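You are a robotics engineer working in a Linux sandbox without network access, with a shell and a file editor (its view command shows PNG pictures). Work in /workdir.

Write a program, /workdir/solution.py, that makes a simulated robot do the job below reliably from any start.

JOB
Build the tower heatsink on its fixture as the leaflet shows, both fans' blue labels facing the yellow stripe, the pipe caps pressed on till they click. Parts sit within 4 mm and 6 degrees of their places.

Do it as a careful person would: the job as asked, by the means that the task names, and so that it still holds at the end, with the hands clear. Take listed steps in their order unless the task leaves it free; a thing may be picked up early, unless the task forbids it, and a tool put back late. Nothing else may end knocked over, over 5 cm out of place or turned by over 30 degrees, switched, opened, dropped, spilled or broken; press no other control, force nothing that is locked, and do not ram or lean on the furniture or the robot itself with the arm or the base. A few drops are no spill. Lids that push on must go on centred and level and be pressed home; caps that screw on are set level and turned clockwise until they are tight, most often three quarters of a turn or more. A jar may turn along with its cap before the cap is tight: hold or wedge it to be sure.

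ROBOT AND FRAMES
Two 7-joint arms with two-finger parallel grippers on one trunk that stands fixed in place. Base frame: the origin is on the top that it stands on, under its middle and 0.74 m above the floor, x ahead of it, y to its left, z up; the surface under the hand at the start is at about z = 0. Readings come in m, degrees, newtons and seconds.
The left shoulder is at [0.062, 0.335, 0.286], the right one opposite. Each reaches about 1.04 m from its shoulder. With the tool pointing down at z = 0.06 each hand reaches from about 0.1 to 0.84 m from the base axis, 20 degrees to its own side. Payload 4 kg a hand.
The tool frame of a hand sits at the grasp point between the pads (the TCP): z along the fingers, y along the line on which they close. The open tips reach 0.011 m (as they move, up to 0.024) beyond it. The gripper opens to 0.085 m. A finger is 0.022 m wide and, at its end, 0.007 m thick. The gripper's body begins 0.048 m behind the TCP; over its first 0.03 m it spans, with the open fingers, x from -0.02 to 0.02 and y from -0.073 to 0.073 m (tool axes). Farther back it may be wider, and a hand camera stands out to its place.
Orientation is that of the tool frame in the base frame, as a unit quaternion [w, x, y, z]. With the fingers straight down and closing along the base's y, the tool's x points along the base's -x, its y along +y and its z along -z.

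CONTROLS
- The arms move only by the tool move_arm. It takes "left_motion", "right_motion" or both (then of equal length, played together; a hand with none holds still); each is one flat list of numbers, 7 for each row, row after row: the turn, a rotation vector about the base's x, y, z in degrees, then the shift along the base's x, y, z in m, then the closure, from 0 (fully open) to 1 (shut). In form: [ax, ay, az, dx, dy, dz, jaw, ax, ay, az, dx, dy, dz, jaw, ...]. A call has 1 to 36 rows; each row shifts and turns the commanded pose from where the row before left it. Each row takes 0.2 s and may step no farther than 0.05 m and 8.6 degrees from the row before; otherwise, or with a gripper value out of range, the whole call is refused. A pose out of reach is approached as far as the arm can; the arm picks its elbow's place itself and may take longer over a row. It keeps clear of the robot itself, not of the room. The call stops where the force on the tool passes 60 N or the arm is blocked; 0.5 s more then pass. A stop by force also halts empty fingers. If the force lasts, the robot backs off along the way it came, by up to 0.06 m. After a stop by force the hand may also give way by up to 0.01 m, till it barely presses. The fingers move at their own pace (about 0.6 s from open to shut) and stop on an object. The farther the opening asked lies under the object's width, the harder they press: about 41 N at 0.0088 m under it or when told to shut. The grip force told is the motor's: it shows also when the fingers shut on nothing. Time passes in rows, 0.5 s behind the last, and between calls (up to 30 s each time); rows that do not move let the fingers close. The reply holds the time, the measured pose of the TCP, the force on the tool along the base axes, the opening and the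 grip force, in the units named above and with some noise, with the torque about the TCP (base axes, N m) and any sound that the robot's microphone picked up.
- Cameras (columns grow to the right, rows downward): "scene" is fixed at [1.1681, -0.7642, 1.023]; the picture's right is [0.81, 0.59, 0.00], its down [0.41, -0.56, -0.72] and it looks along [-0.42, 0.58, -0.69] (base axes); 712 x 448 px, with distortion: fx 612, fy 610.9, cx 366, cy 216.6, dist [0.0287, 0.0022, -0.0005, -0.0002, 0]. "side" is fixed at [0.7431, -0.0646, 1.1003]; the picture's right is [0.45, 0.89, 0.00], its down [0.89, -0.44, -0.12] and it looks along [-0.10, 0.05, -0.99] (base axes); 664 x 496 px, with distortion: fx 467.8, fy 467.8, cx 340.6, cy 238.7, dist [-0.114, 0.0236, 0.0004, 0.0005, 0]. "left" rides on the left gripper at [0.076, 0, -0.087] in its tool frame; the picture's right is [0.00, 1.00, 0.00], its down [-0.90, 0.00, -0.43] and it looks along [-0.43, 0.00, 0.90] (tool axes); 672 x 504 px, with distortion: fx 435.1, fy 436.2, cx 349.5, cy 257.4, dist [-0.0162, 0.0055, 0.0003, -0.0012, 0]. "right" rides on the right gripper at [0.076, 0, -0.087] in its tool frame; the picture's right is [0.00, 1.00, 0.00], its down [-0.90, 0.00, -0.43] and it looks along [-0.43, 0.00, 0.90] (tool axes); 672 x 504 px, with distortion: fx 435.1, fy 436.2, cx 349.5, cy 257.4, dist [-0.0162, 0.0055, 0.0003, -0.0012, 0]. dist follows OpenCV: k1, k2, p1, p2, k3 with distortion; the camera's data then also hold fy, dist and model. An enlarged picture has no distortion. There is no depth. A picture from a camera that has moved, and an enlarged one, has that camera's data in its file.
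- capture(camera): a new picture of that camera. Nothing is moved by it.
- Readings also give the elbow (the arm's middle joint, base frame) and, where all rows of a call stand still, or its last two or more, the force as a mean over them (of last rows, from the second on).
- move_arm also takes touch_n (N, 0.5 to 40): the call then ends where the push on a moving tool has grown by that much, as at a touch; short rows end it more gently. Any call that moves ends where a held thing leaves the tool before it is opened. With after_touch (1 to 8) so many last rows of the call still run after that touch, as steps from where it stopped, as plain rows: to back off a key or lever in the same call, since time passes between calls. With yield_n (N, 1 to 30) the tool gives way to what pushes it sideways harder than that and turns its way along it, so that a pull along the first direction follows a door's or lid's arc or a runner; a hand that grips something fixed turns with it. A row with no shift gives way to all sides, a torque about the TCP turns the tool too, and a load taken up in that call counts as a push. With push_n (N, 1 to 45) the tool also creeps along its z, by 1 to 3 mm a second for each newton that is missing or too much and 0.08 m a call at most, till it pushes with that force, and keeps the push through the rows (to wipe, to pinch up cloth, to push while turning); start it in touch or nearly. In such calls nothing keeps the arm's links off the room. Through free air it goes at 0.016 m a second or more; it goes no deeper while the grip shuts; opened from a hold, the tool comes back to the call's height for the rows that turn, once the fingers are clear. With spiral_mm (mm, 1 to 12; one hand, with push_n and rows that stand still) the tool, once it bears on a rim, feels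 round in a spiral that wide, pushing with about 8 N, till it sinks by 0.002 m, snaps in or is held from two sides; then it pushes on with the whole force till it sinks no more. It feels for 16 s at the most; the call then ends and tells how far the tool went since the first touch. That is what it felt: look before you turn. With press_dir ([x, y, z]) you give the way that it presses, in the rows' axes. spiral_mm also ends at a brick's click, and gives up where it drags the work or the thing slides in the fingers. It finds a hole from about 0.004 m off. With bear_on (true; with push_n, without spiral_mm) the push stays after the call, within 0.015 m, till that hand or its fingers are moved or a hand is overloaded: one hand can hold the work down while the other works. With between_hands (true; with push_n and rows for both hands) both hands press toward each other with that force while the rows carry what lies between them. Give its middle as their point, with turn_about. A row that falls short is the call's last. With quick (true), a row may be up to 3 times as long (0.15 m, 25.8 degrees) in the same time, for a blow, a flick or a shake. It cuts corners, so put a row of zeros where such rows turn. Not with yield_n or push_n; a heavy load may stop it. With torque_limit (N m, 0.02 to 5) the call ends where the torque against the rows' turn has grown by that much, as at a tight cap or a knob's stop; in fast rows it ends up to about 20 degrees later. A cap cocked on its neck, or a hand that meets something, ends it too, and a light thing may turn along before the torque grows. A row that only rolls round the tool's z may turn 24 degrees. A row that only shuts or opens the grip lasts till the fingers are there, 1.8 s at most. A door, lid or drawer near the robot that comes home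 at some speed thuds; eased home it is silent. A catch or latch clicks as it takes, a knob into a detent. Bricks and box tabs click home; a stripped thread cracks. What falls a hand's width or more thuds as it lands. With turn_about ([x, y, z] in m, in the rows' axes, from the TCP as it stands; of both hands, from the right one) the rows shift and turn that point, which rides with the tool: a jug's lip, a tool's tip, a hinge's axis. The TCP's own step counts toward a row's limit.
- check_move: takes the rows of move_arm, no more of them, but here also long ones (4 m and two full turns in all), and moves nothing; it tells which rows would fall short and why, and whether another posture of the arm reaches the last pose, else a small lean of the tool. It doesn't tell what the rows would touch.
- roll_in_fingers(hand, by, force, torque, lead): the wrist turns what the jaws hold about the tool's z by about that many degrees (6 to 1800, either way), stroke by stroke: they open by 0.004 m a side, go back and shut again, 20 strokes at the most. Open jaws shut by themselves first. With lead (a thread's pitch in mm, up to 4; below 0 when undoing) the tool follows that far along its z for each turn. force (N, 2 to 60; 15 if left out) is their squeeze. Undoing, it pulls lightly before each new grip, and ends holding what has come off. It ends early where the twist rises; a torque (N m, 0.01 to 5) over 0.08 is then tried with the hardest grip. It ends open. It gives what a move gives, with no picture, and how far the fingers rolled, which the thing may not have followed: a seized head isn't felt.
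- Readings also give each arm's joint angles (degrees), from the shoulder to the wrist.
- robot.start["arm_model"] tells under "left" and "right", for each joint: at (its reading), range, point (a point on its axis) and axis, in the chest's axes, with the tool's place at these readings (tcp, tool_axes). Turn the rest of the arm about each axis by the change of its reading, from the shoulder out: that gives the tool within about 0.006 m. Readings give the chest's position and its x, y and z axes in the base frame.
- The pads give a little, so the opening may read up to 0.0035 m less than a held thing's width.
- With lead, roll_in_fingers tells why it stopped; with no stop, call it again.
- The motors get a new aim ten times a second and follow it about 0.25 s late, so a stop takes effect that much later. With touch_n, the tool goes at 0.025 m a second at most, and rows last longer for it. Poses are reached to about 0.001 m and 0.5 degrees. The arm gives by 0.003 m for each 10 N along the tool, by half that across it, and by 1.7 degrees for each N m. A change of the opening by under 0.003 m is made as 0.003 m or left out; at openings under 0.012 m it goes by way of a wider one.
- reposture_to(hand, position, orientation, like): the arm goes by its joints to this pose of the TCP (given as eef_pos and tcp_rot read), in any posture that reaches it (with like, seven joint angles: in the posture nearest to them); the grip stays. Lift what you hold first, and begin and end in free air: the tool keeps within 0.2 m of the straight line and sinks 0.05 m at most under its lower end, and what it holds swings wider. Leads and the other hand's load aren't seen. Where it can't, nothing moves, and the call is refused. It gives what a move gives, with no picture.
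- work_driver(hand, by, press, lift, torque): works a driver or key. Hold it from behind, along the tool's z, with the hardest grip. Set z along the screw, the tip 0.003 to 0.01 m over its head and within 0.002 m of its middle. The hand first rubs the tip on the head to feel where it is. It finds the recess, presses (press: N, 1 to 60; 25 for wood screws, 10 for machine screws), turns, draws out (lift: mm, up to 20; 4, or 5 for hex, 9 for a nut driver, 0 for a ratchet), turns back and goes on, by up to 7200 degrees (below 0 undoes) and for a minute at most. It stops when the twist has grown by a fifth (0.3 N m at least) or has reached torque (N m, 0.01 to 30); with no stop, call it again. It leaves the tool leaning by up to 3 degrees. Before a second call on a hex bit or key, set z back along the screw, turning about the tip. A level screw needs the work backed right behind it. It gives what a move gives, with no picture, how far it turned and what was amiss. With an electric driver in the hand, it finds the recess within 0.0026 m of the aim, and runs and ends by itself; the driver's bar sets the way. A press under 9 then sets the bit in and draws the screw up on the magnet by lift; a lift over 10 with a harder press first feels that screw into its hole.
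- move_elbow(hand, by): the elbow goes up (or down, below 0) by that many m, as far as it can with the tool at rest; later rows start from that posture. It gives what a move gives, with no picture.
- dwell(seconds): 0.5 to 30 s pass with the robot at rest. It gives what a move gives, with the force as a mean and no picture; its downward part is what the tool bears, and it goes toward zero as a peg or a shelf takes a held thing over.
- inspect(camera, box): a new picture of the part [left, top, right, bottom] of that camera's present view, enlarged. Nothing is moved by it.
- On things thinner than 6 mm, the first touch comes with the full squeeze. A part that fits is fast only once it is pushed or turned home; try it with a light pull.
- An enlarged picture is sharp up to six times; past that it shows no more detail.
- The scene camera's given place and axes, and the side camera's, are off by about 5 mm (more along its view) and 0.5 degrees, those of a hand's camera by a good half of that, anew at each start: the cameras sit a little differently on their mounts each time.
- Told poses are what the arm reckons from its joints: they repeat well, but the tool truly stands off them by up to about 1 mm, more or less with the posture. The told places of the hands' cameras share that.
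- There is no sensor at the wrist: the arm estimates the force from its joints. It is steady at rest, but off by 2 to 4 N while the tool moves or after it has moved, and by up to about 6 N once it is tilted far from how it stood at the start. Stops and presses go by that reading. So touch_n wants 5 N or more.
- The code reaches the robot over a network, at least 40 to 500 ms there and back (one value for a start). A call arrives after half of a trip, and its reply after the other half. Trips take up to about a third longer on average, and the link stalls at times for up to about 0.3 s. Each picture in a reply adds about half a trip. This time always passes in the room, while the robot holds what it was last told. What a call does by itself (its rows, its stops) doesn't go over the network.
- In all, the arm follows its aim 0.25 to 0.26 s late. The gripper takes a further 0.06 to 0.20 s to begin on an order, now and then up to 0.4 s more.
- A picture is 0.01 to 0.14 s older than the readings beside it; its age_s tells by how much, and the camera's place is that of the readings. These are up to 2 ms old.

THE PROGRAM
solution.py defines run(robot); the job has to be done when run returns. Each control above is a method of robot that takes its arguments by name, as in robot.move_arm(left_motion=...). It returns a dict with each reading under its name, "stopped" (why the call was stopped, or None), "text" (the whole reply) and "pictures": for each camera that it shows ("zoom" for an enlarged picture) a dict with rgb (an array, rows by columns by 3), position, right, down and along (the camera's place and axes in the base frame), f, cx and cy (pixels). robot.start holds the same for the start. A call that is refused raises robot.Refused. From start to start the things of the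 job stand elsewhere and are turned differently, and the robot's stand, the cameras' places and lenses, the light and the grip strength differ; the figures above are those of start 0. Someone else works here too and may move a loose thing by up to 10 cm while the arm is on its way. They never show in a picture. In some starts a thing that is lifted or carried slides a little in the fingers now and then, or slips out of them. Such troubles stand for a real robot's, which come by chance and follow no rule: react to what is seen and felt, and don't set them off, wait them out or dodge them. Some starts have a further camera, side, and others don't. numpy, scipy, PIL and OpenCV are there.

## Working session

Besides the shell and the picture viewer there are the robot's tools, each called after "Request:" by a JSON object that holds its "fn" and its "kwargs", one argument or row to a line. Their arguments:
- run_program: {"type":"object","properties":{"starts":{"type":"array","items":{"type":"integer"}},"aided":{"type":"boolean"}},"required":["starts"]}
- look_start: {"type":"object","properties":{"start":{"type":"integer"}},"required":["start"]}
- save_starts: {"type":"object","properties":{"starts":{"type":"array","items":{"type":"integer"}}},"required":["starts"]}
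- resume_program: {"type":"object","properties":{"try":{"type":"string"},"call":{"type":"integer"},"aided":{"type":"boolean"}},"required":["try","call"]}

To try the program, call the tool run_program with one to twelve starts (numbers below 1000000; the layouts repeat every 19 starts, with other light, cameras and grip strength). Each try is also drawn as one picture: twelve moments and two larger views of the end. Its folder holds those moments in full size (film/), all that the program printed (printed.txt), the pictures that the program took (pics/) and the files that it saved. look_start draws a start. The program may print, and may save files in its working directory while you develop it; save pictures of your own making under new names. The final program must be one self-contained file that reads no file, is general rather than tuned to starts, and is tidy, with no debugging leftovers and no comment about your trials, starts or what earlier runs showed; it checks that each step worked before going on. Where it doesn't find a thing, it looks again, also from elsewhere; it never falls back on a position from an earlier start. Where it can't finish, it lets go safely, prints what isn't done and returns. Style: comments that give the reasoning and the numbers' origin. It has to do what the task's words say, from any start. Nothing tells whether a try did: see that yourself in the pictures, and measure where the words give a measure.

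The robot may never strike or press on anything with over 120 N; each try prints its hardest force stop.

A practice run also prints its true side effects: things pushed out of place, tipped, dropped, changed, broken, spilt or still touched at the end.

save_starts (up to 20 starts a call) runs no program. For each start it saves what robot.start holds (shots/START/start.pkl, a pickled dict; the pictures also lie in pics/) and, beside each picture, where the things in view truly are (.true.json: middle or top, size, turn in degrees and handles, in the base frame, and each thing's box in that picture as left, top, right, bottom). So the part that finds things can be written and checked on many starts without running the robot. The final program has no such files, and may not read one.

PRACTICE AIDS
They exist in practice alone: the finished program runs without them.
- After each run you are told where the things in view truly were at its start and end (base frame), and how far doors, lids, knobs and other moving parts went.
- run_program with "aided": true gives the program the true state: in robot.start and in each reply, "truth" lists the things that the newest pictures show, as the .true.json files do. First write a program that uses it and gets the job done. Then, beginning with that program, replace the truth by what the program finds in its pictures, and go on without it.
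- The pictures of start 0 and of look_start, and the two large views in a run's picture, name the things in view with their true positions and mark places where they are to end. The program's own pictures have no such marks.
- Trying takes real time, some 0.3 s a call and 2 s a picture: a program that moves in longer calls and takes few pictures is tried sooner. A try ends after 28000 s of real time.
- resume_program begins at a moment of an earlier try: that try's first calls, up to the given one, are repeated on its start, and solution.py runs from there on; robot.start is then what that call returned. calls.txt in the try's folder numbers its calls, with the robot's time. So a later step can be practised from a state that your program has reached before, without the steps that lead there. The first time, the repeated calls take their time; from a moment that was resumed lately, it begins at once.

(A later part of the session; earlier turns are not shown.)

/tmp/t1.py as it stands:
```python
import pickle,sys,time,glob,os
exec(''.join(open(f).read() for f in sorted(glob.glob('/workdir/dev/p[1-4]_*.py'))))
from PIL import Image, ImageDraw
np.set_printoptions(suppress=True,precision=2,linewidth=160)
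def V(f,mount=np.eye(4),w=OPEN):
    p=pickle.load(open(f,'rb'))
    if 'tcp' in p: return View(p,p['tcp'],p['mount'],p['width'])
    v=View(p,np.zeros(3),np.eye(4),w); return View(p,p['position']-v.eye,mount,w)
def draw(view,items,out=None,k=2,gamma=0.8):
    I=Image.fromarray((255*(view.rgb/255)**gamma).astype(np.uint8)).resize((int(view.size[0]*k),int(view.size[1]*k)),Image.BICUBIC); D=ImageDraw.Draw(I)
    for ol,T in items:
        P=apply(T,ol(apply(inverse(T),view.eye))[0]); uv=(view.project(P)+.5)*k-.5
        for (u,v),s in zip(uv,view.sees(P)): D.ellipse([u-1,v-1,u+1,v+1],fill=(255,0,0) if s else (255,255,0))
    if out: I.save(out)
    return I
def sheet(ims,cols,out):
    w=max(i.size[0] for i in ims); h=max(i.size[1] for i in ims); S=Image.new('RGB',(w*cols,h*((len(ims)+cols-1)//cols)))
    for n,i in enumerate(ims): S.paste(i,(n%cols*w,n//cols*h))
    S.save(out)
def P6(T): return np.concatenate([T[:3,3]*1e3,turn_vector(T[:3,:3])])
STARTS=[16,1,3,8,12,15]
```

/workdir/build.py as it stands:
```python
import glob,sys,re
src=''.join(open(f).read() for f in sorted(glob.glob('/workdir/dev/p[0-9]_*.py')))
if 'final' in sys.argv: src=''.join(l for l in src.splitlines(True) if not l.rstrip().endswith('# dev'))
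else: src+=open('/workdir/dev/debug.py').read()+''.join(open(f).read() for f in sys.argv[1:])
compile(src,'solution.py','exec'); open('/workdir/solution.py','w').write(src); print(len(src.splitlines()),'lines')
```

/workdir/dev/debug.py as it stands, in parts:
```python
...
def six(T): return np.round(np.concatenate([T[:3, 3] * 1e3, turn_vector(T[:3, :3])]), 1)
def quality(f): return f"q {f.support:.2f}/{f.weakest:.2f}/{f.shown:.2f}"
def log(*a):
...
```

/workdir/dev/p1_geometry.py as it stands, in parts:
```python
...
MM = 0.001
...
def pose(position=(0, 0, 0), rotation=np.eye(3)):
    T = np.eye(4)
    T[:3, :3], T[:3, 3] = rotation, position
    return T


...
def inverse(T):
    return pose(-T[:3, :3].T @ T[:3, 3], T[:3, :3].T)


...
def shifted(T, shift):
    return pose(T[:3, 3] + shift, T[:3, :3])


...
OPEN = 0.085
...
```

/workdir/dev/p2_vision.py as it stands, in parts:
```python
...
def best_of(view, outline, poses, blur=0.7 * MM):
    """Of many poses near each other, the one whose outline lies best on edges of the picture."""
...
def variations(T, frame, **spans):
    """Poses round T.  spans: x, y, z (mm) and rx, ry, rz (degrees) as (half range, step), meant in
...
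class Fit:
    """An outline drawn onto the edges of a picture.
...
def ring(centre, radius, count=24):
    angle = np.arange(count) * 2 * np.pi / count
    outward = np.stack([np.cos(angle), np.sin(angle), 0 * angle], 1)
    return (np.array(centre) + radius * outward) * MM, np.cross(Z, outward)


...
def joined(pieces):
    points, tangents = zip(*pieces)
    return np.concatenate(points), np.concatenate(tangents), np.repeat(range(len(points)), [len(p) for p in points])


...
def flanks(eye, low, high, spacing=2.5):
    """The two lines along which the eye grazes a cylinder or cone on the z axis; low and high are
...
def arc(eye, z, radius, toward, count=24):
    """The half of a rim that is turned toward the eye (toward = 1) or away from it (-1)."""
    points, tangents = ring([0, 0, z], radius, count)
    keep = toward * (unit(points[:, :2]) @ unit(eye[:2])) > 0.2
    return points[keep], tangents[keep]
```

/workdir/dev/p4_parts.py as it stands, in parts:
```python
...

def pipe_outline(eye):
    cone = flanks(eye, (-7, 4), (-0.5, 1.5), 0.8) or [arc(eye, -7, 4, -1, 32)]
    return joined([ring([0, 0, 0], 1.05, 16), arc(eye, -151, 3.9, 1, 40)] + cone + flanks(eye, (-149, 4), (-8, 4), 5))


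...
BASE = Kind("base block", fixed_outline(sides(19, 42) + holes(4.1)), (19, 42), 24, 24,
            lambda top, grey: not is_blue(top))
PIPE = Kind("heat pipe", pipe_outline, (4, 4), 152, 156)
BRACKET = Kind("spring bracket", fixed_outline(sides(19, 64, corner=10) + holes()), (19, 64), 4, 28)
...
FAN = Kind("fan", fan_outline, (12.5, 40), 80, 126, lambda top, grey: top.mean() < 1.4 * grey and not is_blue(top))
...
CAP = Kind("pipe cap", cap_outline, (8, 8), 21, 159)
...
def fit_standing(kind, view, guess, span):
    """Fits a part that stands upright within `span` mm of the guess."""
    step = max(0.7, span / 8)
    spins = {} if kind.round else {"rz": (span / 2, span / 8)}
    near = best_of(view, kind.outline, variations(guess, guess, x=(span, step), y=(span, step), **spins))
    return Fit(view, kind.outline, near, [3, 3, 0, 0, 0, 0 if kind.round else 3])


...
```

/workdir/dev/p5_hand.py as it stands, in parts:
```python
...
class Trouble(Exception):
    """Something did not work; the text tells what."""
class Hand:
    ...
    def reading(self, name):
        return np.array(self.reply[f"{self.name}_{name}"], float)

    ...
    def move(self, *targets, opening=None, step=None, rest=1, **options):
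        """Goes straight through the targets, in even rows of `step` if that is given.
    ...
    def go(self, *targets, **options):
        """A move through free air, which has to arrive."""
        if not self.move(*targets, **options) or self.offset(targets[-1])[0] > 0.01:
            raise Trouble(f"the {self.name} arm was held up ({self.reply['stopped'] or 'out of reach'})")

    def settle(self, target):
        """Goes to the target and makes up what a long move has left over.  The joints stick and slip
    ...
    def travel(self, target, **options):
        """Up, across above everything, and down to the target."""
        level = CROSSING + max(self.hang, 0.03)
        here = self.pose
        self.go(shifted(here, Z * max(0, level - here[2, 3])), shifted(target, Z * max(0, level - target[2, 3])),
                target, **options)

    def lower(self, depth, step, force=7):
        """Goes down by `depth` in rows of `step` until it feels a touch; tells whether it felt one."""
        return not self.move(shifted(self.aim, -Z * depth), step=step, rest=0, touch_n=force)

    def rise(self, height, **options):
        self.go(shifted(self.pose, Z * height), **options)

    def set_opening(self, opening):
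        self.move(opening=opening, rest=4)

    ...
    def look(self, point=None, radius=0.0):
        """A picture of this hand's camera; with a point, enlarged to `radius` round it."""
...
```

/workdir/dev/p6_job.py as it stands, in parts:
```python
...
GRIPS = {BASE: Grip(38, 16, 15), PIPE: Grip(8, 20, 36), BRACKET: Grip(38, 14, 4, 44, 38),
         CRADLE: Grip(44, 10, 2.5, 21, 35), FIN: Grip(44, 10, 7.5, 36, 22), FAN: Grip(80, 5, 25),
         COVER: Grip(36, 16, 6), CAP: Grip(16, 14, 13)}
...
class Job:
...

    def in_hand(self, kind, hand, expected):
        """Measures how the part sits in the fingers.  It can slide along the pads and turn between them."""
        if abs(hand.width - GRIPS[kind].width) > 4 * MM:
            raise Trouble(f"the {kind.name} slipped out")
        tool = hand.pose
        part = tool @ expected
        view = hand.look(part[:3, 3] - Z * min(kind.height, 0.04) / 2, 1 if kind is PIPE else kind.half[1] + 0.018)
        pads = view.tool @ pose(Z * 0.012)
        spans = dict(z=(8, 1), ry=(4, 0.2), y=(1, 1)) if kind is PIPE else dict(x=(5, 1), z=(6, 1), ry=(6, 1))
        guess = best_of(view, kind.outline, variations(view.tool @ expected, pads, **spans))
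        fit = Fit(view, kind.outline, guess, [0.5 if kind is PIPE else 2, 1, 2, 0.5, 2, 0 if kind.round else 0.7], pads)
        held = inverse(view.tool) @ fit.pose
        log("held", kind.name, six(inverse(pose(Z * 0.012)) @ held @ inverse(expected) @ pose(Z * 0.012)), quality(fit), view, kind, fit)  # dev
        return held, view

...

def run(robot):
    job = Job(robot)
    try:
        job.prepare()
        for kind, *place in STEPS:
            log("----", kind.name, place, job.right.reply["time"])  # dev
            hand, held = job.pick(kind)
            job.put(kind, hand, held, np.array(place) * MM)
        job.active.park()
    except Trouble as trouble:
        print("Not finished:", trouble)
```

View /tmp/m.png

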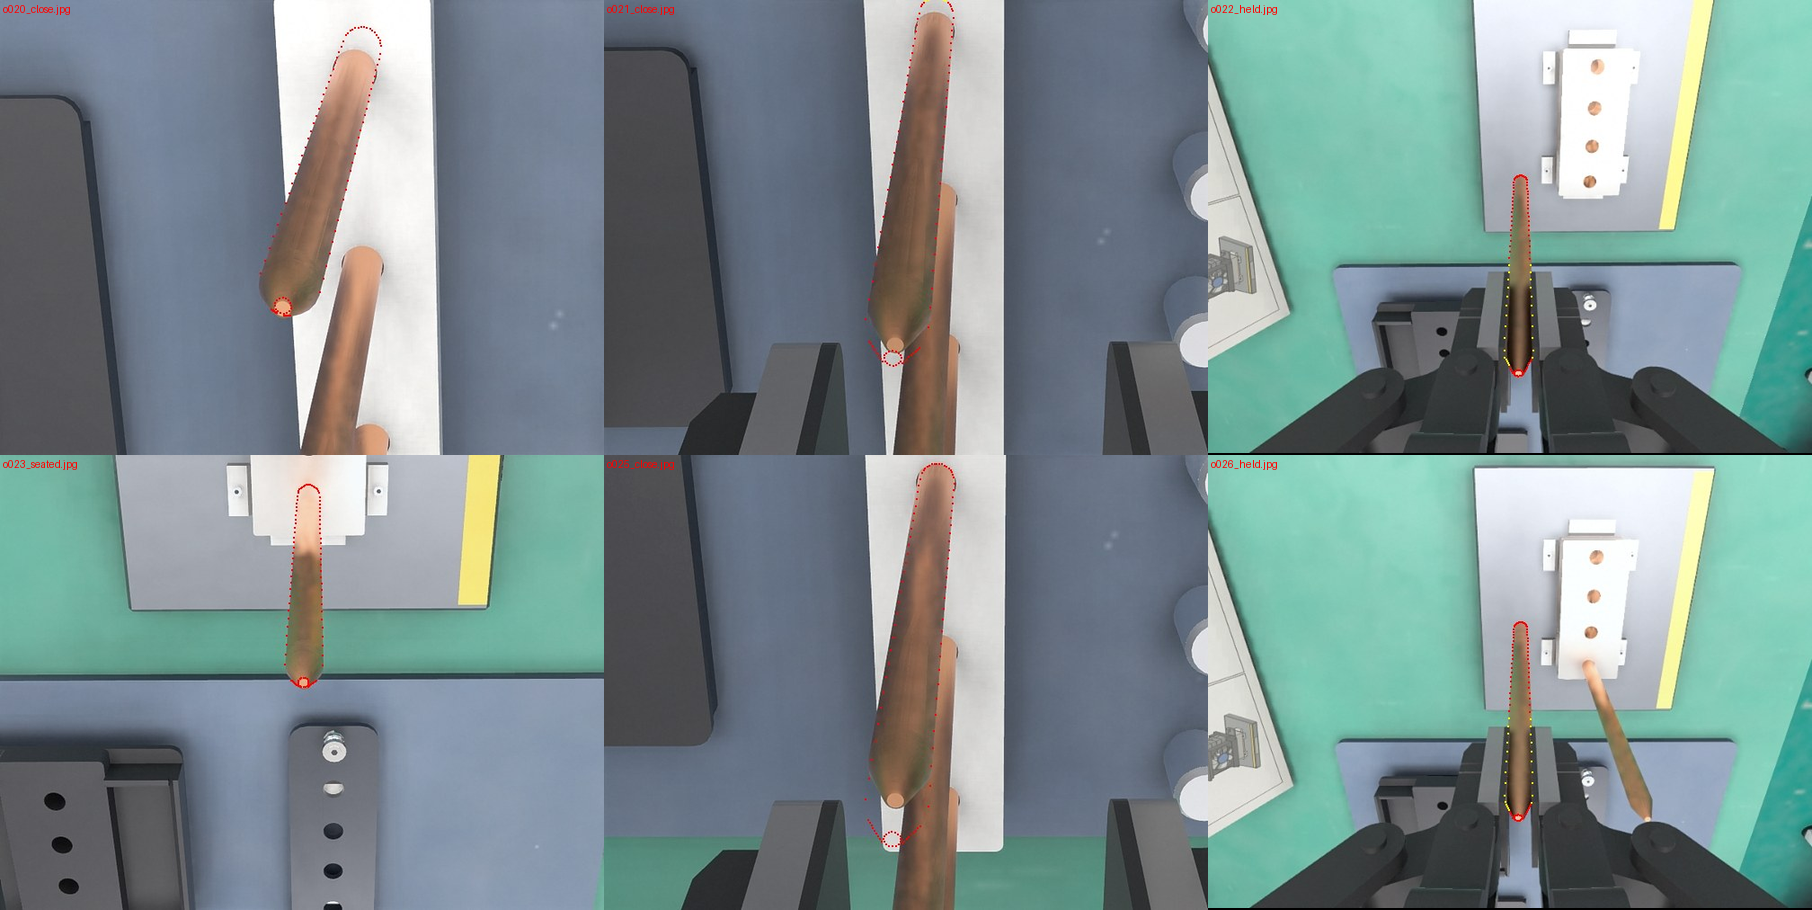

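```bash
cd /workdir; python3 - <<'E'
def sub(f,a,b):
    s=open(f).read(); assert a in s,(f,a); open(f,'w').write(s.replace(a,b))
sub('dev/p4_parts.py','''def pipe_outline(eye):
    cone = flanks(eye, (-7, 4), (-0.5, 1.5), 0.8) or [arc(eye, -7, 4, -1, 32)]
    return joined([ring([0, 0, 0], 1.05, 16), arc(eye, -151, 3.9, 1, 40)] + cone + flanks(eye, (-149, 4), (-8, 4), 5))''',
'''def pipe_tip(eye):
    return [ring([0, 0, 0], 1.05, 16)] + (flanks(eye, (-7, 4), (-0.5, 1.5), 0.8) or [arc(eye, -7, 4, -1, 32)])


def standing_pipe(eye):
    """Its foot is left out, being sunk in the rack or the base."""
    return joined(pipe_tip(eye) + flanks(eye, (-90, 4), (-8, 4), 5))


def whole_pipe(eye):
    return joined(pipe_tip(eye) + flanks(eye, (-149, 4), (-8, 4), 5) + [arc(eye, -151, 3.9, 1, 40)])''')
sub('dev/p4_parts.py','"heat pipe", pipe_outline','"heat pipe", standing_pipe')
sub('dev/p4_parts.py','''    step = max(0.7, span / 8)
    spins = {} if kind.round else {"rz": (span / 2, span / 8)}
    near = best_of(view, kind.outline, variations(guess, guess, x=(span, step), y=(span, step), **spins))
    return Fit(view, kind.outline, near, [3, 3, 0, 0, 0, 0 if kind.round else 3])
''','''    if kind.round:          # their edges are small and close together, so the search has to be fine
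        near = best_of(view, kind.outline, variations(guess, guess, x=(span, 0.4), y=(span, 0.4)), 0.3 * MM)
        return Fit(view, kind.outline, near, [3, 3, 0, 0, 0, 0], reaches=(0.7, 0.5))
    near = best_of(view, kind.outline, variations(guess, guess, x=(span, 1), y=(span, 1), rz=(span / 2, 1)))
    return Fit(view, kind.outline, near, [3, 3, 0, 0, 0, 3])
''')
s=open('dev/p6_job.py').read()
i=s.index('    def in_hand'); j=s.index('def run(')
s=s[:i]+'''    def in_hand(self, kind, hand, expected, felt=False):
        """Measures how the part sits in the fingers.  It can slide along the pads and turn between them.
        For a pipe one picture leaves open how far down it hangs, unless that has been `felt`."""
        if abs(hand.width - GRIPS[kind].width) > 4 * MM:
            raise Trouble(f"the {kind.name} slipped out")
        part = hand.pose @ expected
        view = hand.look(part[:3, 3] - Z * min(kind.height, 0.04) / 2, 1 if kind is PIPE else kind.half[1] + 0.018)
        pads = view.tool @ pose(Z * 0.012)
        if kind is PIPE:
            outline, slack = whole_pipe, [3, 1, 0, 0.5, 2, 0] if felt else [1, 1, 2, 0.5, 2, 0]
            spans = dict(ry=(5, 0.2), y=(1, 0.5), **{"x" if felt else "z": (10, 0.5)})
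        else:
            outline, slack = kind.outline, [2, 1, 2, 0.5, 2, 0 if kind.round else 0.7]
            spans = dict(x=(5, 1), z=(6, 1), ry=(6, 1))
        guess = best_of(view, outline, variations(view.tool @ expected, pads, **spans), (0.4 if kind.round else 0.7) * MM)
        fit = Fit(view, outline, guess, slack, pads, reaches=(1.0, 0.5) if kind.round else (2.0, 1.0, 0.5))
        held = inverse(view.tool) @ fit.pose
        log("held", kind.name, six(inverse(pose(Z * 0.012)) @ held @ inverse(expected) @ pose(Z * 0.012)), quality(fit), view, kind, fit)  # dev
        return held

    # -------------------------------------------------------------- putting in

    def put(self, kind, hand, held, place):
        seat = self.tower[hand] @ pose(place + Z * kind.seat)
        entry = {BASE: 0.008, PIPE: 0.020, FAN: 0.080}.get(kind, PIPE.seat - place[2] - kind.seat + kind.height)
        aside = self.tower[hand][:3, 0] * np.sign(place[0]) * 2.5 * MM
        hover = shifted(seat, Z * (entry + 0.008) + aside)
        plain = self.tower[hand][:3, 0] * -0.042 * (kind is PIPE)     # a pipe's end shows badly over its bore

        def above_seat():
            return (hand.pose @ held)[2, 3] - seat[2, 3]

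        hand.travel(shifted(hover, plain) @ inverse(held), rest=2)
        for attempt in range(4):
            held = self.in_hand(kind, hand, held, attempt > 0)
            hand.settle(hover @ inverse(held))
            if kind is FAN:
                touched = hand.lower(above_seat() - 0.016, 4 * MM)
                hand.settle(shifted(seat, Z * 0.016 + aside * 0.1) @ inverse(held))
                touched = hand.lower(0.008, 1.2 * MM)
            else:
                touched = hand.lower(min(0.02, above_seat() - 0.002), 1.2 * MM)
            log("entry", touched, round(above_seat() / MM, 1), hand.reading("force"))  # dev
            if not touched and above_seat() > 0.005:
                touched = hand.lower(above_seat() - 0.003, 3 * MM)
                log("down", touched, round(above_seat() / MM, 1), hand.reading("force"))  # dev
            if not touched:
                touched = hand.lower(above_seat() + 0.006, 0.6 * MM, 6)
            log("seat", touched, round(above_seat() / MM, 1), hand.reading("force"), six(inverse(seat) @ hand.pose @ held))  # dev
            if kind is CAP and above_seat() < 0.012:
                hand.move(push_n=45, rest=12)
                log("pushed", round(above_seat() / MM, 1), hand.reading("force"), hand.reply["text"][-300:])  # dev
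            if kind is PIPE and above_seat() > 0.010:
                held = held @ pose(Z * (entry - above_seat()))
                if attempt > 0:
                    hand.move(push_n=8, spiral_mm=4, rest=3)
                    log("spiral", round(above_seat() / MM, 1))  # dev
            if above_seat() < (0.010 if kind is PIPE else 0.004):
                break
            hand.rise(max(0.0, entry + 0.008 - above_seat()), step=4 * MM)
            hand.go(shifted(hand.aim, plain), rest=2)
        else:
            raise Trouble(f"the {kind.name} would not go down to its seat")
        hand.set_opening(GRIPS[kind].width + GRIPS[kind].spare)
        hand.hang = 0.0
        hand.rise(max(0.245 - hand.pose[2, 3], 0.08))
        hand.move(opening=OPEN, rest=3)
        view = hand.look(seat[:3, 3], max(kind.half[1], 0.03) + 0.015)
        guess = best_of(view, kind.outline, variations(seat, seat, x=(3, 0.75), y=(3, 0.75), z=(8, 2)))
        fit = Fit(view, kind.outline, guess, [2, 2, 3, 1, 1, 0 if kind.round else 2])
        log("seated", kind.name, six(inverse(seat) @ fit.pose), quality(fit), view, kind, fit)  # dev
        if kind is BASE:
            shift = inverse(seat) @ Fit(view, kind.outline, seat, [2, 2, 0, 0, 0, 2]).pose
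            self.tower = {h: T @ shift for h, T in self.tower.items()}


'''+s[j:]
open('dev/p6_job.py','w').write(s)
E
cat > /tmp/t9.py <<'E'
exec(open('/tmp/t1.py').read())
for n,y in ((20,-.3398),(21,-.3396),(24,-.3796),(25,-.3795)):
    v=V(f'/workdir/runs/012_start16/v0{n}.pkl'); f=fit_standing(PIPE,v,pose([.5195,y+.003,.158]),8); print(P6(f.pose),f.support,f.weakest)
E
python3 /tmp/t9.py; python3 build.py
```

```text
[ 519.67 -339.8   158.      0.      0.      0.  ] 0.888888888888889 0.7777777777777778
[ 519.78 -340.25  158.      0.      0.      0.  ] 0.9555555555555555 1.0
[ 519.61 -379.76  158.      0.      0.      0.  ] 0.8 0.5555555555555556
[ 519.84 -379.78  158.      0.      0.      0.  ] 0.9333333333333332 1.0
985 lines
```

Request:
{"fn": "run_program", "kwargs": {
  "starts": [16,3,8]
}}

```text
start 16: the program ran to its end; ended at 665 s after 262 calls; force stops 0; side effects: none; picture: runs/013_start16/film.png
truly, at the start (base frame, m): base block middle [0.585, -0.245, 0.018], turned 90.0 degrees; spring bracket middle [0.51, -0.245, 0.021], turned 90.0 degrees; fan cradle middle [0.395, -0.24, 0.021], turned 90.0 degrees; tower fan middle [0.57, 0.3, 0.046], turned 90.0 degrees; tower fan middle [0.485, 0.3, 0.046], turned 90.0 degrees; fin pack middle [0.581, 0.14, 0.013], turned 90.0 degrees; fin pack middle [0.507, 0.14, 0.013], turned 90.0 degrees; fin pack middle [0.433, 0.14, 0.013], turned 90.0 degrees; fin pack middle [0.359, 0.14, 0.013], turned 90.0 degrees; fin pack middle [0.385, 0.3, 0.013], turned 90.0 degrees; top cover middle [0.41, -0.4, 0.015], turned 90.0 degrees; short heat pipe middle [0.52, -0.46, 0.082], turned 90.0 degrees; short heat pipe middle [0.52, -0.42, 0.082], turned 90.0 degrees; short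 heat pipe middle [0.52, -0.38, 0.082], turned 90.0 degrees; short heat pipe middle [0.52, -0.34, 0.082], turned 90.0 degrees; pipe cap middle [0.585, -0.46, 0.017], turned 90.0 degrees
truly, at the end (base frame, m): base block middle [0.5, -0.049, 0.03], turned 90.0 degrees; spring bracket middle [0.501, -0.049, 0.049], turned 90.0 degrees; fan cradle middle [0.5, -0.049, 0.06], turned 90.0 degrees; tower fan middle [0.57, 0.3, 0.046], turned 90.0 degrees; tower fan middle [0.485, 0.3, 0.046], turned 90.0 degrees; fin pack middle [0.58, 0.143, 0.013], turned 90.0 degrees; fin pack middle [0.501, -0.049, 0.123], turned 90.0 degrees; fin pack middle [0.501, -0.05, 0.095], turned 90.0 degrees; fin pack middle [0.501, -0.049, 0.109], turned 90.0 degrees; fin pack middle [0.501, -0.05, 0.081], turned 90.0 degrees; top cover middle [0.41, -0.4, 0.015], turned 90.0 degrees; short heat pipe middle [0.501, -0.038, 0.098], turned 93.0 degrees; short heat pipe middle [0.501, -0.016, 0.098], turned 91.0 degrees; short heat pipe middle [0.501, -0.082, 0.098], turned 94.0 degrees; short heat pipe middle [0.501, -0.06, 0.098], turned 92.0 degrees; pipe cap middle [0.585, -0.46, 0.017], turned 90.0 degrees
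Not finished: the left arm was held up (stopped in row 5 (left hand): the held thing left the tool; the commanded pose is now the measured one)

start 3: the program ran to its end; ended at 739 s after 357 calls; force stops 0; side effects: none; picture: runs/013_start3/film.png
truly, at the start (base frame, m): base block middle [0.635, -0.195, 0.018], turned 90.0 degrees; spring bracket middle [0.56, -0.195, 0.021], turned 90.0 degrees; fan cradle middle [0.445, -0.19, 0.021], turned 90.0 degrees; tower fan middle [0.62, 0.35, 0.046], turned 90.0 degrees; tower fan middle [0.535, 0.35, 0.046], turned 90.0 degrees; fin pack middle [0.631, 0.19, 0.013], turned 90.0 degrees; fin pack middle [0.557, 0.19, 0.013], turned 90.0 degrees; fin pack middle [0.483, 0.19, 0.013], turned 90.0 degrees; fin pack middle [0.409, 0.19, 0.013], turned 90.0 degrees; fin pack middle [0.435, 0.35, 0.013], turned 90.0 degrees; top cover middle [0.46, -0.35, 0.015], turned 90.0 degrees; short heat pipe middle [0.57, -0.41, 0.082], turned 90.0 degrees; short heat pipe middle [0.57, -0.37, 0.082], turned 90.0 degrees; short heat pipe middle [0.57, -0.33, 0.082], turned 90.0 degrees; short heat pipe middle [0.57, -0.29, 0.082], turned 90.0 degrees; pipe cap middle [0.635, -0.41, 0.017], turned 90.0 degrees
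truly, at the end (base frame, m): base block middle [0.55, 0.0, 0.03], turned 90.0 degrees; spring bracket middle [0.551, 0.0, 0.049], turned 90.0 degrees; fan cradle middle [0.551, 0.001, 0.06], turned 90.0 degrees; tower fan middle [0.586, 0.001, 0.102], turned 90.0 degrees; tower fan middle [0.516, 0.001, 0.102], turned 91.0 degrees; fin pack middle [0.551, 0.001, 0.093], turned 90.0 degrees; fin pack middle [0.551, 0.002, 0.121], turned 90.0 degrees; fin pack middle [0.551, 0.002, 0.107], turned 90.0 degrees; fin pack middle [0.551, 0.001, 0.079], turned 90.0 degrees; fin pack middle [0.551, 0.002, 0.135], turned 90.0 degrees; top cover middle [0.551, 0.002, 0.145], turned 90.0 degrees; short heat pipe middle [0.551, 0.012, 0.098], turned 90.0 degrees; short heat pipe middle [0.551, 0.034, 0.098], turned 91.0 degrees; short heat pipe middle [0.551, -0.032, 0.098], turned 91.0 degrees; short heat pipe middle [0.551, -0.01, 0.098], turned 90.0 degrees; pipe cap middle [0.635, -0.41, 0.017], turned 90.0 degrees
Not finished: the right arm was held up (out of reach)

start 8: the program ran to its end; ended at 802 s after 357 calls; force stops 0; side effects: none; picture: runs/013_start8/film.png
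truly, at the start (base frame, m): base block middle [0.585, -0.245, 0.018], turned 90.0 degrees; spring bracket middle [0.51, -0.245, 0.021], turned 90.0 degrees; fan cradle middle [0.395, -0.24, 0.021], turned 90.0 degrees; tower fan middle [0.57, 0.31, 0.046], turned 90.0 degrees; tower fan middle [0.485, 0.31, 0.046], turned 90.0 degrees; fin pack middle [0.581, 0.15, 0.013], turned 90.0 degrees; fin pack middle [0.507, 0.15, 0.013], turned 90.0 degrees; fin pack middle [0.433, 0.15, 0.013], turned 90.0 degrees; fin pack middle [0.359, 0.149, 0.013], turned 90.0 degrees; fin pack middle [0.385, 0.31, 0.013], turned 90.0 degrees; top cover middle [0.41, -0.4, 0.015], turned 90.0 degrees; short heat pipe middle [0.52, -0.46, 0.082], turned 90.0 degrees; short heat pipe middle [0.52, -0.42, 0.082], turned 90.0 degrees; short heat pipe middle [0.52, -0.38, 0.082], turned 90.0 degrees; short heat pipe middle [0.52, -0.34, 0.082], turned 90.0 degrees; pipe cap middle [0.585, -0.46, 0.017], turned 90.0 degrees
truly, at the end (base frame, m): base block middle [0.5, -0.05, 0.03], turned 90.0 degrees; spring bracket middle [0.5, -0.049, 0.049], turned 90.0 degrees; fan cradle middle [0.5, -0.049, 0.06], turned 90.0 degrees; tower fan middle [0.535, -0.048, 0.102], turned 91.0 degrees; tower fan middle [0.465, -0.05, 0.102], turned 90.0 degrees; fin pack middle [0.5, -0.048, 0.121], turned 91.0 degrees; fin pack middle [0.5, -0.049, 0.079], turned 90.0 degrees; fin pack middle [0.5, -0.048, 0.135], turned 91.0 degrees; fin pack middle [0.5, -0.048, 0.107], turned 90.0 degrees; fin pack middle [0.5, -0.048, 0.093], turned 90.0 degrees; top cover middle [0.5, -0.047, 0.145], turned 91.0 degrees; short heat pipe middle [0.5, -0.015, 0.098], turned 90.0 degrees; short heat pipe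 middle [0.5, -0.037, 0.098], turned 89.0 degrees; short heat pipe middle [0.5, -0.081, 0.098], turned 89.0 degrees; short heat pipe middle [0.5, -0.059, 0.098], turned 89.0 degrees; pipe cap middle [0.585, -0.46, 0.017], turned 90.0 degrees
Not finished: the right arm was held up (out of reach)
```

```bash
cd /workdir/runs/013_start16; grep -v '^      mv' log.txt | cut -c1-400; tail -5 log.txt
```

```text
cal left 6 [ 0.  -0.1  5.   0.2 -0.2  0. ] [499.8 -50.   17.6   0.    0.    0. ] 0.079
cal right 6 [0.4 0.4 3.2 0.2 0.  0.2] [499.6 -50.   18.    0.    0.    0.1] 0.085
---- base block [0, 0, 0] 97.9
survey base block [ 584.8 -244.7   30.     0.     0.    -0.2] q 0.97/0.91/1.00
survey base block [ 509.7 -248.1   30.     0.     0.     0.1] q 0.67/0.00/1.00
close base block [ 584.3 -244.9   30.     0.     0.     0.1] q 1.00/1.00/1.00 free z 30.2 #15
close base block [ 584.4 -245.1   30.     0.     0.     0.2] q 1.00/1.00/1.00 free z 30.3 #16
held base block [-0.  -0.4 -0.1  0.   0.  -0.1] q 0.99/0.95/0.89 #17
entry False 1.4 [ 0.3 -0.9 -1.5]
seat True 0.9 [-0.8 -1.8 -1.7] [ 0.2  0.3  0.9  0.1 -0.1  0.1]
seated base block [0.4 0.8 0.7 0.1 0.  0.1] q 1.00/1.00/1.00 #18
---- heat pipe [0, -33, 0] 145.9
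survey heat pipe [ 519.8 -379.4  158.     0.     0.     0. ] q 1.00/1.00/1.00
survey heat pipe [ 519.7 -339.7  158.     0.     0.     0. ] q 1.00/1.00/1.00
survey heat pipe [ 520.1 -459.5  158.     0.     0.     0. ] q 0.99/1.00/1.00
survey heat pipe [ 520.  -419.5  158.     0.     0.     0. ] q 0.92/0.93/1.00
close heat pipe [ 519.7 -379.7  158.     0.     0.     0. ] q 0.89/0.78/1.00 free z 158.0 #20
close heat pipe [ 519.4 -380.1  158.     0.     0.     0. ] q 0.93/1.00/1.00 free z 158.1 #21
held heat pipe [ 0.  -0.3 -0.4 -0.2  0.  -0. ] q 0.97/1.00/0.76 #22
entry False 7.4 [ 3.1 -0.7  1.2]
down False 2.7 [ 1.3 -0.7  1.1]
seat True 0.3 [ 0.9 -2.1  1. ] [-0.3  0.2  0.3 -0.1 -0.2  0.1]
seated heat pipe [-0.1 -2.8 -5.8  0.2 -0.1 -0. ] q 0.86/0.78/1.00 #23
---- heat pipe [0, -11, 0] 199.0
close heat pipe [ 519.4 -340.1  158.     0.     0.     0. ] q 0.82/0.67/1.00 free z 158.0 #24
close heat pipe [ 519.4 -339.8  158.     0.     0.     0. ] q 0.93/0.89/1.00 free z 158.2 #25
held heat pipe [-0.  -0.6 -0.3  0.2  0.   0. ] q 0.99/1.00/0.76 #26
entry False 7.0 [ 1.8 -1.2  1.8]
down False 3.6 [ 0.2 -1.6  1.1]
seat True 0.4 [1.3 1.1 1.6] [ 0.2 -0.1  0.4  0.   0.2 -0.2]
seated heat pipe [-0.4 -2.7 -5.7  0.2 -0.   0. ] q 0.96/0.89/1.00 #27
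---- heat pipe [0, 11, 0] 240.6
close heat pipe [ 519.6 -459.4  158.     0.     0.     0. ] q 0.93/0.89/1.00 free z 158.0 #28
close heat pipe [ 519.6 -459.9  158.     0.     0.     0. ] q 0.96/1.00/1.00 free z 157.9 #29
held heat pipe [-0.  -0.4 -0.1 -0.1  0.1 -0. ] q 0.98/1.00/0.76 #30
entry False 7.9 [ 1.5 -2.3 -0.6]
down False 2.5 [ 1.  -0.9  1.7]
seat True 0.2 [ 0.6 -0.2  1.6] [-0.1  0.1  0.2  0.1 -0.1  0.2]
seated heat pipe [ 0.  -2.7 -5.7  0.2 -0.  -0. ] q 0.91/0.78/1.00 #31
---- heat pipe [0, 33, 0] 284.7
close heat pipe [ 519.9 -419.8  158.     0.     0.     0. ] q 0.91/0.89/1.00 free z 158.1 #32
close heat pipe [ 519.5 -419.9  158.     0.     0.     0. ] q 0.96/1.00/1.00 free z 157.9 #33
held heat pipe [ 0.  -0.5  0.1 -0.1  0.1 -0. ] q 1.00/1.00/0.76 #34
entry False 7.7 [1.6 0.1 2.5]
down False 2.7 [2.8 0.8 1.3]
seat True -0.0 [ 3.2 -0.2  2.1] [ 0.   0.1 -0.   0.1 -0.1 -0.2]
seated heat pipe [ 0.   0.8  1.4 -0.1  0.  -0. ] q 0.89/0.89/1.00 #35
---- spring bracket [0, 0, 0] 328.5
survey spring bracket [ 510.1 -245.1   18.     0.     0.     0.2] q 0.89/0.75/1.00
close spring bracket [ 509.3 -245.3   18.     0.     0.     0.1] q 0.91/0.75/1.00 free z 17.4 #37
close spring bracket [ 509.2 -245.7   18.     0.     0.     0. ] q 0.82/0.75/1.00 free z 17.2 #38
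held spring bracket [-0.  -0.   1.1 -0.1 -2.5  0.2] q 0.88/0.75/0.92 #39
entry False 119.6 [ 2.1 -0.6  2. ]
down False 2.1 [ 0.6 -1.2  1.7]
seat True -0.5 [ 1.1 -0.4  1.7] [ 0.2  0.  -0.5  0.1  0.   0.1]
seated spring bracket [ 0.3  3.4 -0.9  0.2  0.   0.1] q 0.42/0.12/1.00 #40
---- fan cradle [0, 0, 0] 392.4
survey fan cradle [ 395.2 -240.4   34.     0.     0.     0. ] q 1.00/1.00/0.91
close fan cradle [ 394.5 -240.1   34.     0.     0.     0.1] q 0.97/0.96/1.00 free z 33.2 #42
close fan cradle [ 394.5 -240.5   34.     0.     0.     0.1] q 0.75/0.00/0.94 free z 33.4 #43
held fan cradle [-0.1 -0.4  0.6 -0.1  0.1  0.1] q 0.80/0.00/0.88 #44
entry False 114.9 [ 0.4 -1.7  1.8]
down False 5.6 [ 0.9 -0.5 -1.1]
seat True -1.5 [ 2.4 -3.8  1.1] [-0.1  0.1 -1.5  0.1  0.   0.2]
seated fan cradle [ 0.   0.2  0.  -0.2 -0.   0.2] q 0.71/0.38/1.00 #45
---- fin pack [0, 0, 0] 455.6
survey fin pack [385.4 300.3  20.    0.    0.    0.2] q 0.98/1.00/1.00
survey fin pack [433.5 140.4  20.    0.    0.   -0. ] q 0.97/0.88/0.99
survey fin pack [359.4 140.3  20.    0.    0.   -0.1] q 0.96/0.88/0.93
survey fin pack [507.5 140.2  20.    0.    0.    0.2] q 0.96/1.00/1.00
survey fin pack [581.6 140.4  20.    0.    0.   -0.4] q 0.92/0.68/1.00
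close fin pack [385.  300.4  20.    0.    0.    0.1] q 1.00/1.00/1.00 free z 19.9 #47
close fin pack [385.2 300.6  20.    0.    0.    0. ] q 1.00/1.00/1.00 free z 20.1 #48
held fin pack [ 0.1 -0.2  0.5 -0.2  0.1  0.4] q 0.99/1.00/0.91 #49
entry False 87.9 [ 1.3  1.  -0.1]
down False 3.4 [ 0.8 -1.   0.8]
seat True 1.5 [ 1.1 -0.8  2.4] [ 0.6 -0.1  1.5 -0.1 -0.   0. ]
seated fin pack [ 0.7 -0.2  0.1 -0.1  0.2  0.1] q 0.74/0.59/1.00 #50
---- fin pack [0, 0, 14] 464.0
close fin pack [433.1 140.3  20.    0.    0.    0.1] q 1.00/1.00/1.00 free z 20.0 #51
close fin pack [433.3 140.3  20.    0.    0.    0.1] q 1.00/1.00/1.00 free z 19.8 #52
held fin pack [-0.3 -0.2  0.4 -0.   0.1  0.1] q 1.00/1.00/0.91 #53
entry False 73.2 [ 0.3 -0.7  1.7]
down False 4.3 [ 1.8 -1.   1.2]
seat True 1.4 [ 1.7 -0.6  2.1] [ 0.7 -0.4  1.4 -0.3  0.1  0.2]
seated fin pack [ 1.2 -0.6 -0.  -0.1  0.2  0.2] q 0.75/0.59/1.00 #54
---- fin pack [0, 0, 28] 464.0
close fin pack [358.9 140.3  20.    0.    0.    0.1] q 1.00/1.00/1.00 free z 20.1 #55
close fin pack [359.3 140.6  20.    0.    0.    0.1] q 1.00/1.00/1.00 free z 20.1 #56
held fin pack [-0.3 -0.5  0.5 -0.1  0.2  0.2] q 1.00/1.00/0.91 #57
entry False 58.8 [-0.3  0.9  0.8]
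down False 3.6 [-0.4  0.6  1.9]
seat True 1.6 [-0.1  0.9  3.3] [ 0.6 -0.3  1.6 -0.  -0.3 -0.1]
seated fin pack [ 1.2 -0.2  0.   0.   0.2  0.1] q 0.76/0.71/1.00 #58
---- fin pack [0, 0, 42] 464.0
close fin pack [507.  140.3  20.    0.    0.    0. ] q 1.00/1.00/1.00 free z 20.0 #59
close fin pack [507.2 140.8  20.    0.    0.    0. ] q 1.00/1.00/1.00 free z 19.9 #60
held fin pack [ 0.3 -0.2 -0.2 -0.  -0.1  0.1] q 1.00/1.00/0.91 #61
entry False 45.8 [-0.2  0.2  1.1]
down False 1.9 [ 2.2 -0.4  0.8]
seat True 1.5 [ 1.4 -0.1  2.2] [ 0.3 -0.   1.5  0.1  0.2 -0.1]
seated fin pack [ 1.1  0.3  0.4 -0.2  0.3 -0.1] q 0.75/0.54/1.00 #62
---- fin pack [0, 0, 56] 464.0
close fin pack [581.3 140.1  20.    0.    0.    0.1] q 1.00/1.00/1.00 free z 19.9 #63
close fin pack [581.1 140.4  20.    0.    0.    0. ] q 1.00/1.00/1.00 free z 19.9 #64
close fin pack [581.1 140.4  20.    0.    0.    0. ] q 1.00/1.00/1.00 free z 19.9 #64
      mv l 658.1 [580.5 184.7  56. ] d [-0.6 -0.1  0.1] F [0.7 0.  0.8] w 54.3 q [  0  47  -6  90 -25  44 104]  
      mv l 660.7 [580.3 185.   33.8] d [-0.8  0.2  0.4] F [-0.1 -0.5  2.8] w 54.3 q [ -1  50  -7  90 -25  42 106] {'touch_n': 9} 
      mv l 662.7 [580.3 185.1  34. ] d [-0.8  0.3  0.6] F [-0.3 -0.8  2.8] w 44.1 q [ -1  50  -7  90 -25  42 106]  
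      mv l 664.6 [580.3 185.6  64.1] d [-0.8  0.8  0.7] F [ 0.1 -0.5 -1.5] w 7.6 q [ -1  46  -7  90 -24  45 104]  ['stopped in row 5 (left hand): the held thing left the tool; the commanded pose is now the measured one']
```

```bash
cd /workdir/runs/013_start3; sed -n '/---- fin pack \[0, 0, 0/,$p' log.txt | grep -v '^      mv' | grep -v '^close fin\|^survey fin\|^entry\|^down' | cut -c1-300; tail -8 log.txt; grep -i 'sound\|click\|thud' log.txt ../013_start8/log.txt ../013_start16/log.txt| cut -c1-300 | head; tail -5 ../013_start8/log.txt
```

```text
---- fin pack [0, 0, 0] 379.3
held fin pack [ 0.2  0.1 -0.   0.   0.  -0.1] q 0.99/1.00/0.91 #49
seat True 1.0 [-2.5  0.   0.5] [ 0.4  0.   1.  -0.   0.   0. ]
seated fin pack [-0.7  0.1 -0.7  0.1 -0.2 -0. ] q 0.79/0.62/1.00 #50
---- fin pack [0, 0, 14] 385.9
held fin pack [ 0.1  0.2  0.5  0.1  0.1 -0.4] q 1.00/1.00/0.91 #53
seat True 1.1 [-1.3 -1.5 -0.9] [ 0.8  0.   1.1 -0.2 -0.3 -0.1]
seated fin pack [-0.6 -0.4 -0.6 -0.  -0.2 -0.1] q 0.79/0.67/1.00 #54
---- fin pack [0, 0, 28] 385.9
held fin pack [-0.   0.2 -0.1  0.1  0.  -0.2] q 0.99/1.00/0.91 #57
seat True 0.9 [-2.4 -1.6  0. ] [0.3 0.  0.9 0.1 0.  0.3]
seated fin pack [-0.8  0.1 -0.4  0.  -0.2  0.1] q 0.81/0.71/1.00 #58
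---- fin pack [0, 0, 42] 385.9
held fin pack [ 0.3 -0.   0.3  0.1  0.  -0.3] q 1.00/1.00/0.91 #61
seat True 1.3 [-1.8 -1.  -0.4] [ 0.2 -0.2  1.3 -0.   0.3 -0.2]
seated fin pack [-1.3 -0.1 -0.6 -0.  -0.2 -0.1] q 0.81/0.71/1.00 #62
---- fin pack [0, 0, 56] 385.9
held fin pack [-0.2  0.3  0.3  0.1 -0.  -0.5] q 1.00/1.00/0.91 #65
seat True 1.1 [-2.3 -1.2  0.2] [ 0.8 -0.2  1.1  0.  -0.4 -0.1]
seated fin pack [-1.7 -0.3 -0.5 -0.1 -0.3 -0. ] q 0.78/0.65/1.00 #66
---- fan [-35, 0, 0] 385.9
survey fan [535.1 350.   86.    0.    0.    0.3] q 0.96/0.96/1.00
survey fan [620.2 350.   86.    0.    0.    0.1] q 0.75/0.38/1.00
close fan [534.6 350.4  86.    0.    0.    0. ] q 0.75/0.44/1.00 free z 85.1 #68
close fan [534.4 350.   86.    0.    0.   -0.4] q 0.80/0.56/1.00 free z 85.4 #69
held fan [-0.1  0.3  0.8  0.   0.6 -0.1] q 0.93/0.93/0.75 #70
seat True -2.4 [-1.3  0.   1.2] [-0.6 -0.5 -2.4  0.1 -0.3  0.2]
seated fan [-1.3 -0.4 -3.2 -0.1 -0.2  0.4] q 0.36/0.00/1.00 #71
---- fan [35, 0, 0] 385.9
close fan [619.8 350.1  86.    0.    0.    0.1] q 0.81/0.52/1.00 free z 85.3 #72
close fan [619.4 350.4  86.    0.    0.    0.5] q 0.72/0.38/1.00 free z 85.3 #73
held fan [-1.7  0.1  1.2 -0.2  0.8  0.4] q 0.77/0.38/0.75 #74
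seat False -3.1 [-2.3  1.1  3.2] [ 0.9 -0.1 -3.1 -0.2  0.2  0.1]
seated fan [-0.1 -0.1 -3.   0.1 -0.2 -0.3] q 0.95/0.88/1.00 #75
---- top cover [0, 0, 0] 385.9
survey top cover [ 460.8 -349.6   24.     0.     0.    -0.1] q 1.00/1.00/1.00
close top cover [ 460.2 -350.1   24.     0.     0.     0. ] q 1.00/1.00/1.00 free z 23.7 #77
close top cover [ 459.9 -349.6   24.     0.     0.     0. ] q 1.00/1.00/1.00 free z 23.6 #78
held top cover [-0.3  0.2  1.1  0.  -0.  -0. ] q 1.00/1.00/0.87 #79
seat True 0.6 [0.8 1.9 2.8] [ 0.6  0.4  0.6 -0.  -0.1 -0. ]
seated top cover [-0.4  0.2 -0.4 -0.2 -0.2 -0. ] q 0.87/0.75/1.00 #80
---- pipe cap [0, -33, 0] 695.2
survey pipe cap [ 635.2 -369.4   27.     0.     0.     0. ] q 0.29/0.00/1.00
close pipe cap [ 634.7 -370.    27.     0.     0.     0. ] q 0.64/0.62/1.00 free z 25.5 #82
close pipe cap [ 635.5 -369.5   27.     0.     0.     0. ] q 0.64/0.62/1.00 free z 25.1 #83
held pipe cap [-2.6  0.3  3.7  0.   2.   0. ] q 1.00/1.00/0.61 #84
seat False -2.8 [ 1.1 -1.2  6.2] [ 0.4  0.1 -2.8  0.2 -0.2  0.4]
pushed -11.9 [-5.3 -4.4 45.1] r_force: 38.1
right_joint angles: [29.0, 42.8, -6.1, 67.4, 5.7, 70.3, 55.3]
right_elbow: [0.3119, -0.196, 0.595]
right joints allow a turn about the tool's z of: [270.0, -150.0]
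chest position: [-0.0001, -0.0, 0.2857]
chest axes: [[1.0, 0.0, 0.0008], [0.0, 1.0, 0.0], [-0.0008, 0.0, 1.0]]
heard: snap
right_joint angles: [29.0, 42.8, -6.1, 67.4, 5.7, 70.3, 55.3]
right_elbow: [0.3119, -0.196, 0.595]
right joints allow a turn about the tool's z of: [270.0, -150.0]
chest position: [-0.0001, -0.0, 0.2857]
chest axes: [[1.0, 0.0, 0.0008], [0.0, 1.0, 0.0], [-0.0008, 0.0, 1.0]]
heard: snap
      mv r 737.9 [552.  -28.2 178.9] d [-0.9 -0.2  0.3] F [ 1.8 -1.3  0.9] w 30.4 q [29 43 -6 67  6 71 55]  
      mv r 739.3 [549.2 -31.1 228.2] d [ -2.8  -2.9 -30.7] F [ 1.4 -0.2  0.1] w 30.4 q [29 41 -6 62  6 79 55]  
chest position: [-0.0003, -0.0001, 0.2859]
chest axes: [[1.0, 0.0, 0.0007], [0.0, 1.0, -0.0001], [-0.0007, 0.0001, 1.0]]
heard: snap
      mv r 800.3 [501.3 -80.6 179.1] d [-0.7 -0.4  0.4] F [-0.9  0.1  0.4] w 30.4 q [32 33  3 85 -1 62 61]  
      mv r 801.8 [497.6 -83.3 233. ] d [ -3.7  -2.7 -26.1] F [-0.9 -0.8 -0.8] w 30.4 q [32 30  3 79  0 72 60]  
```

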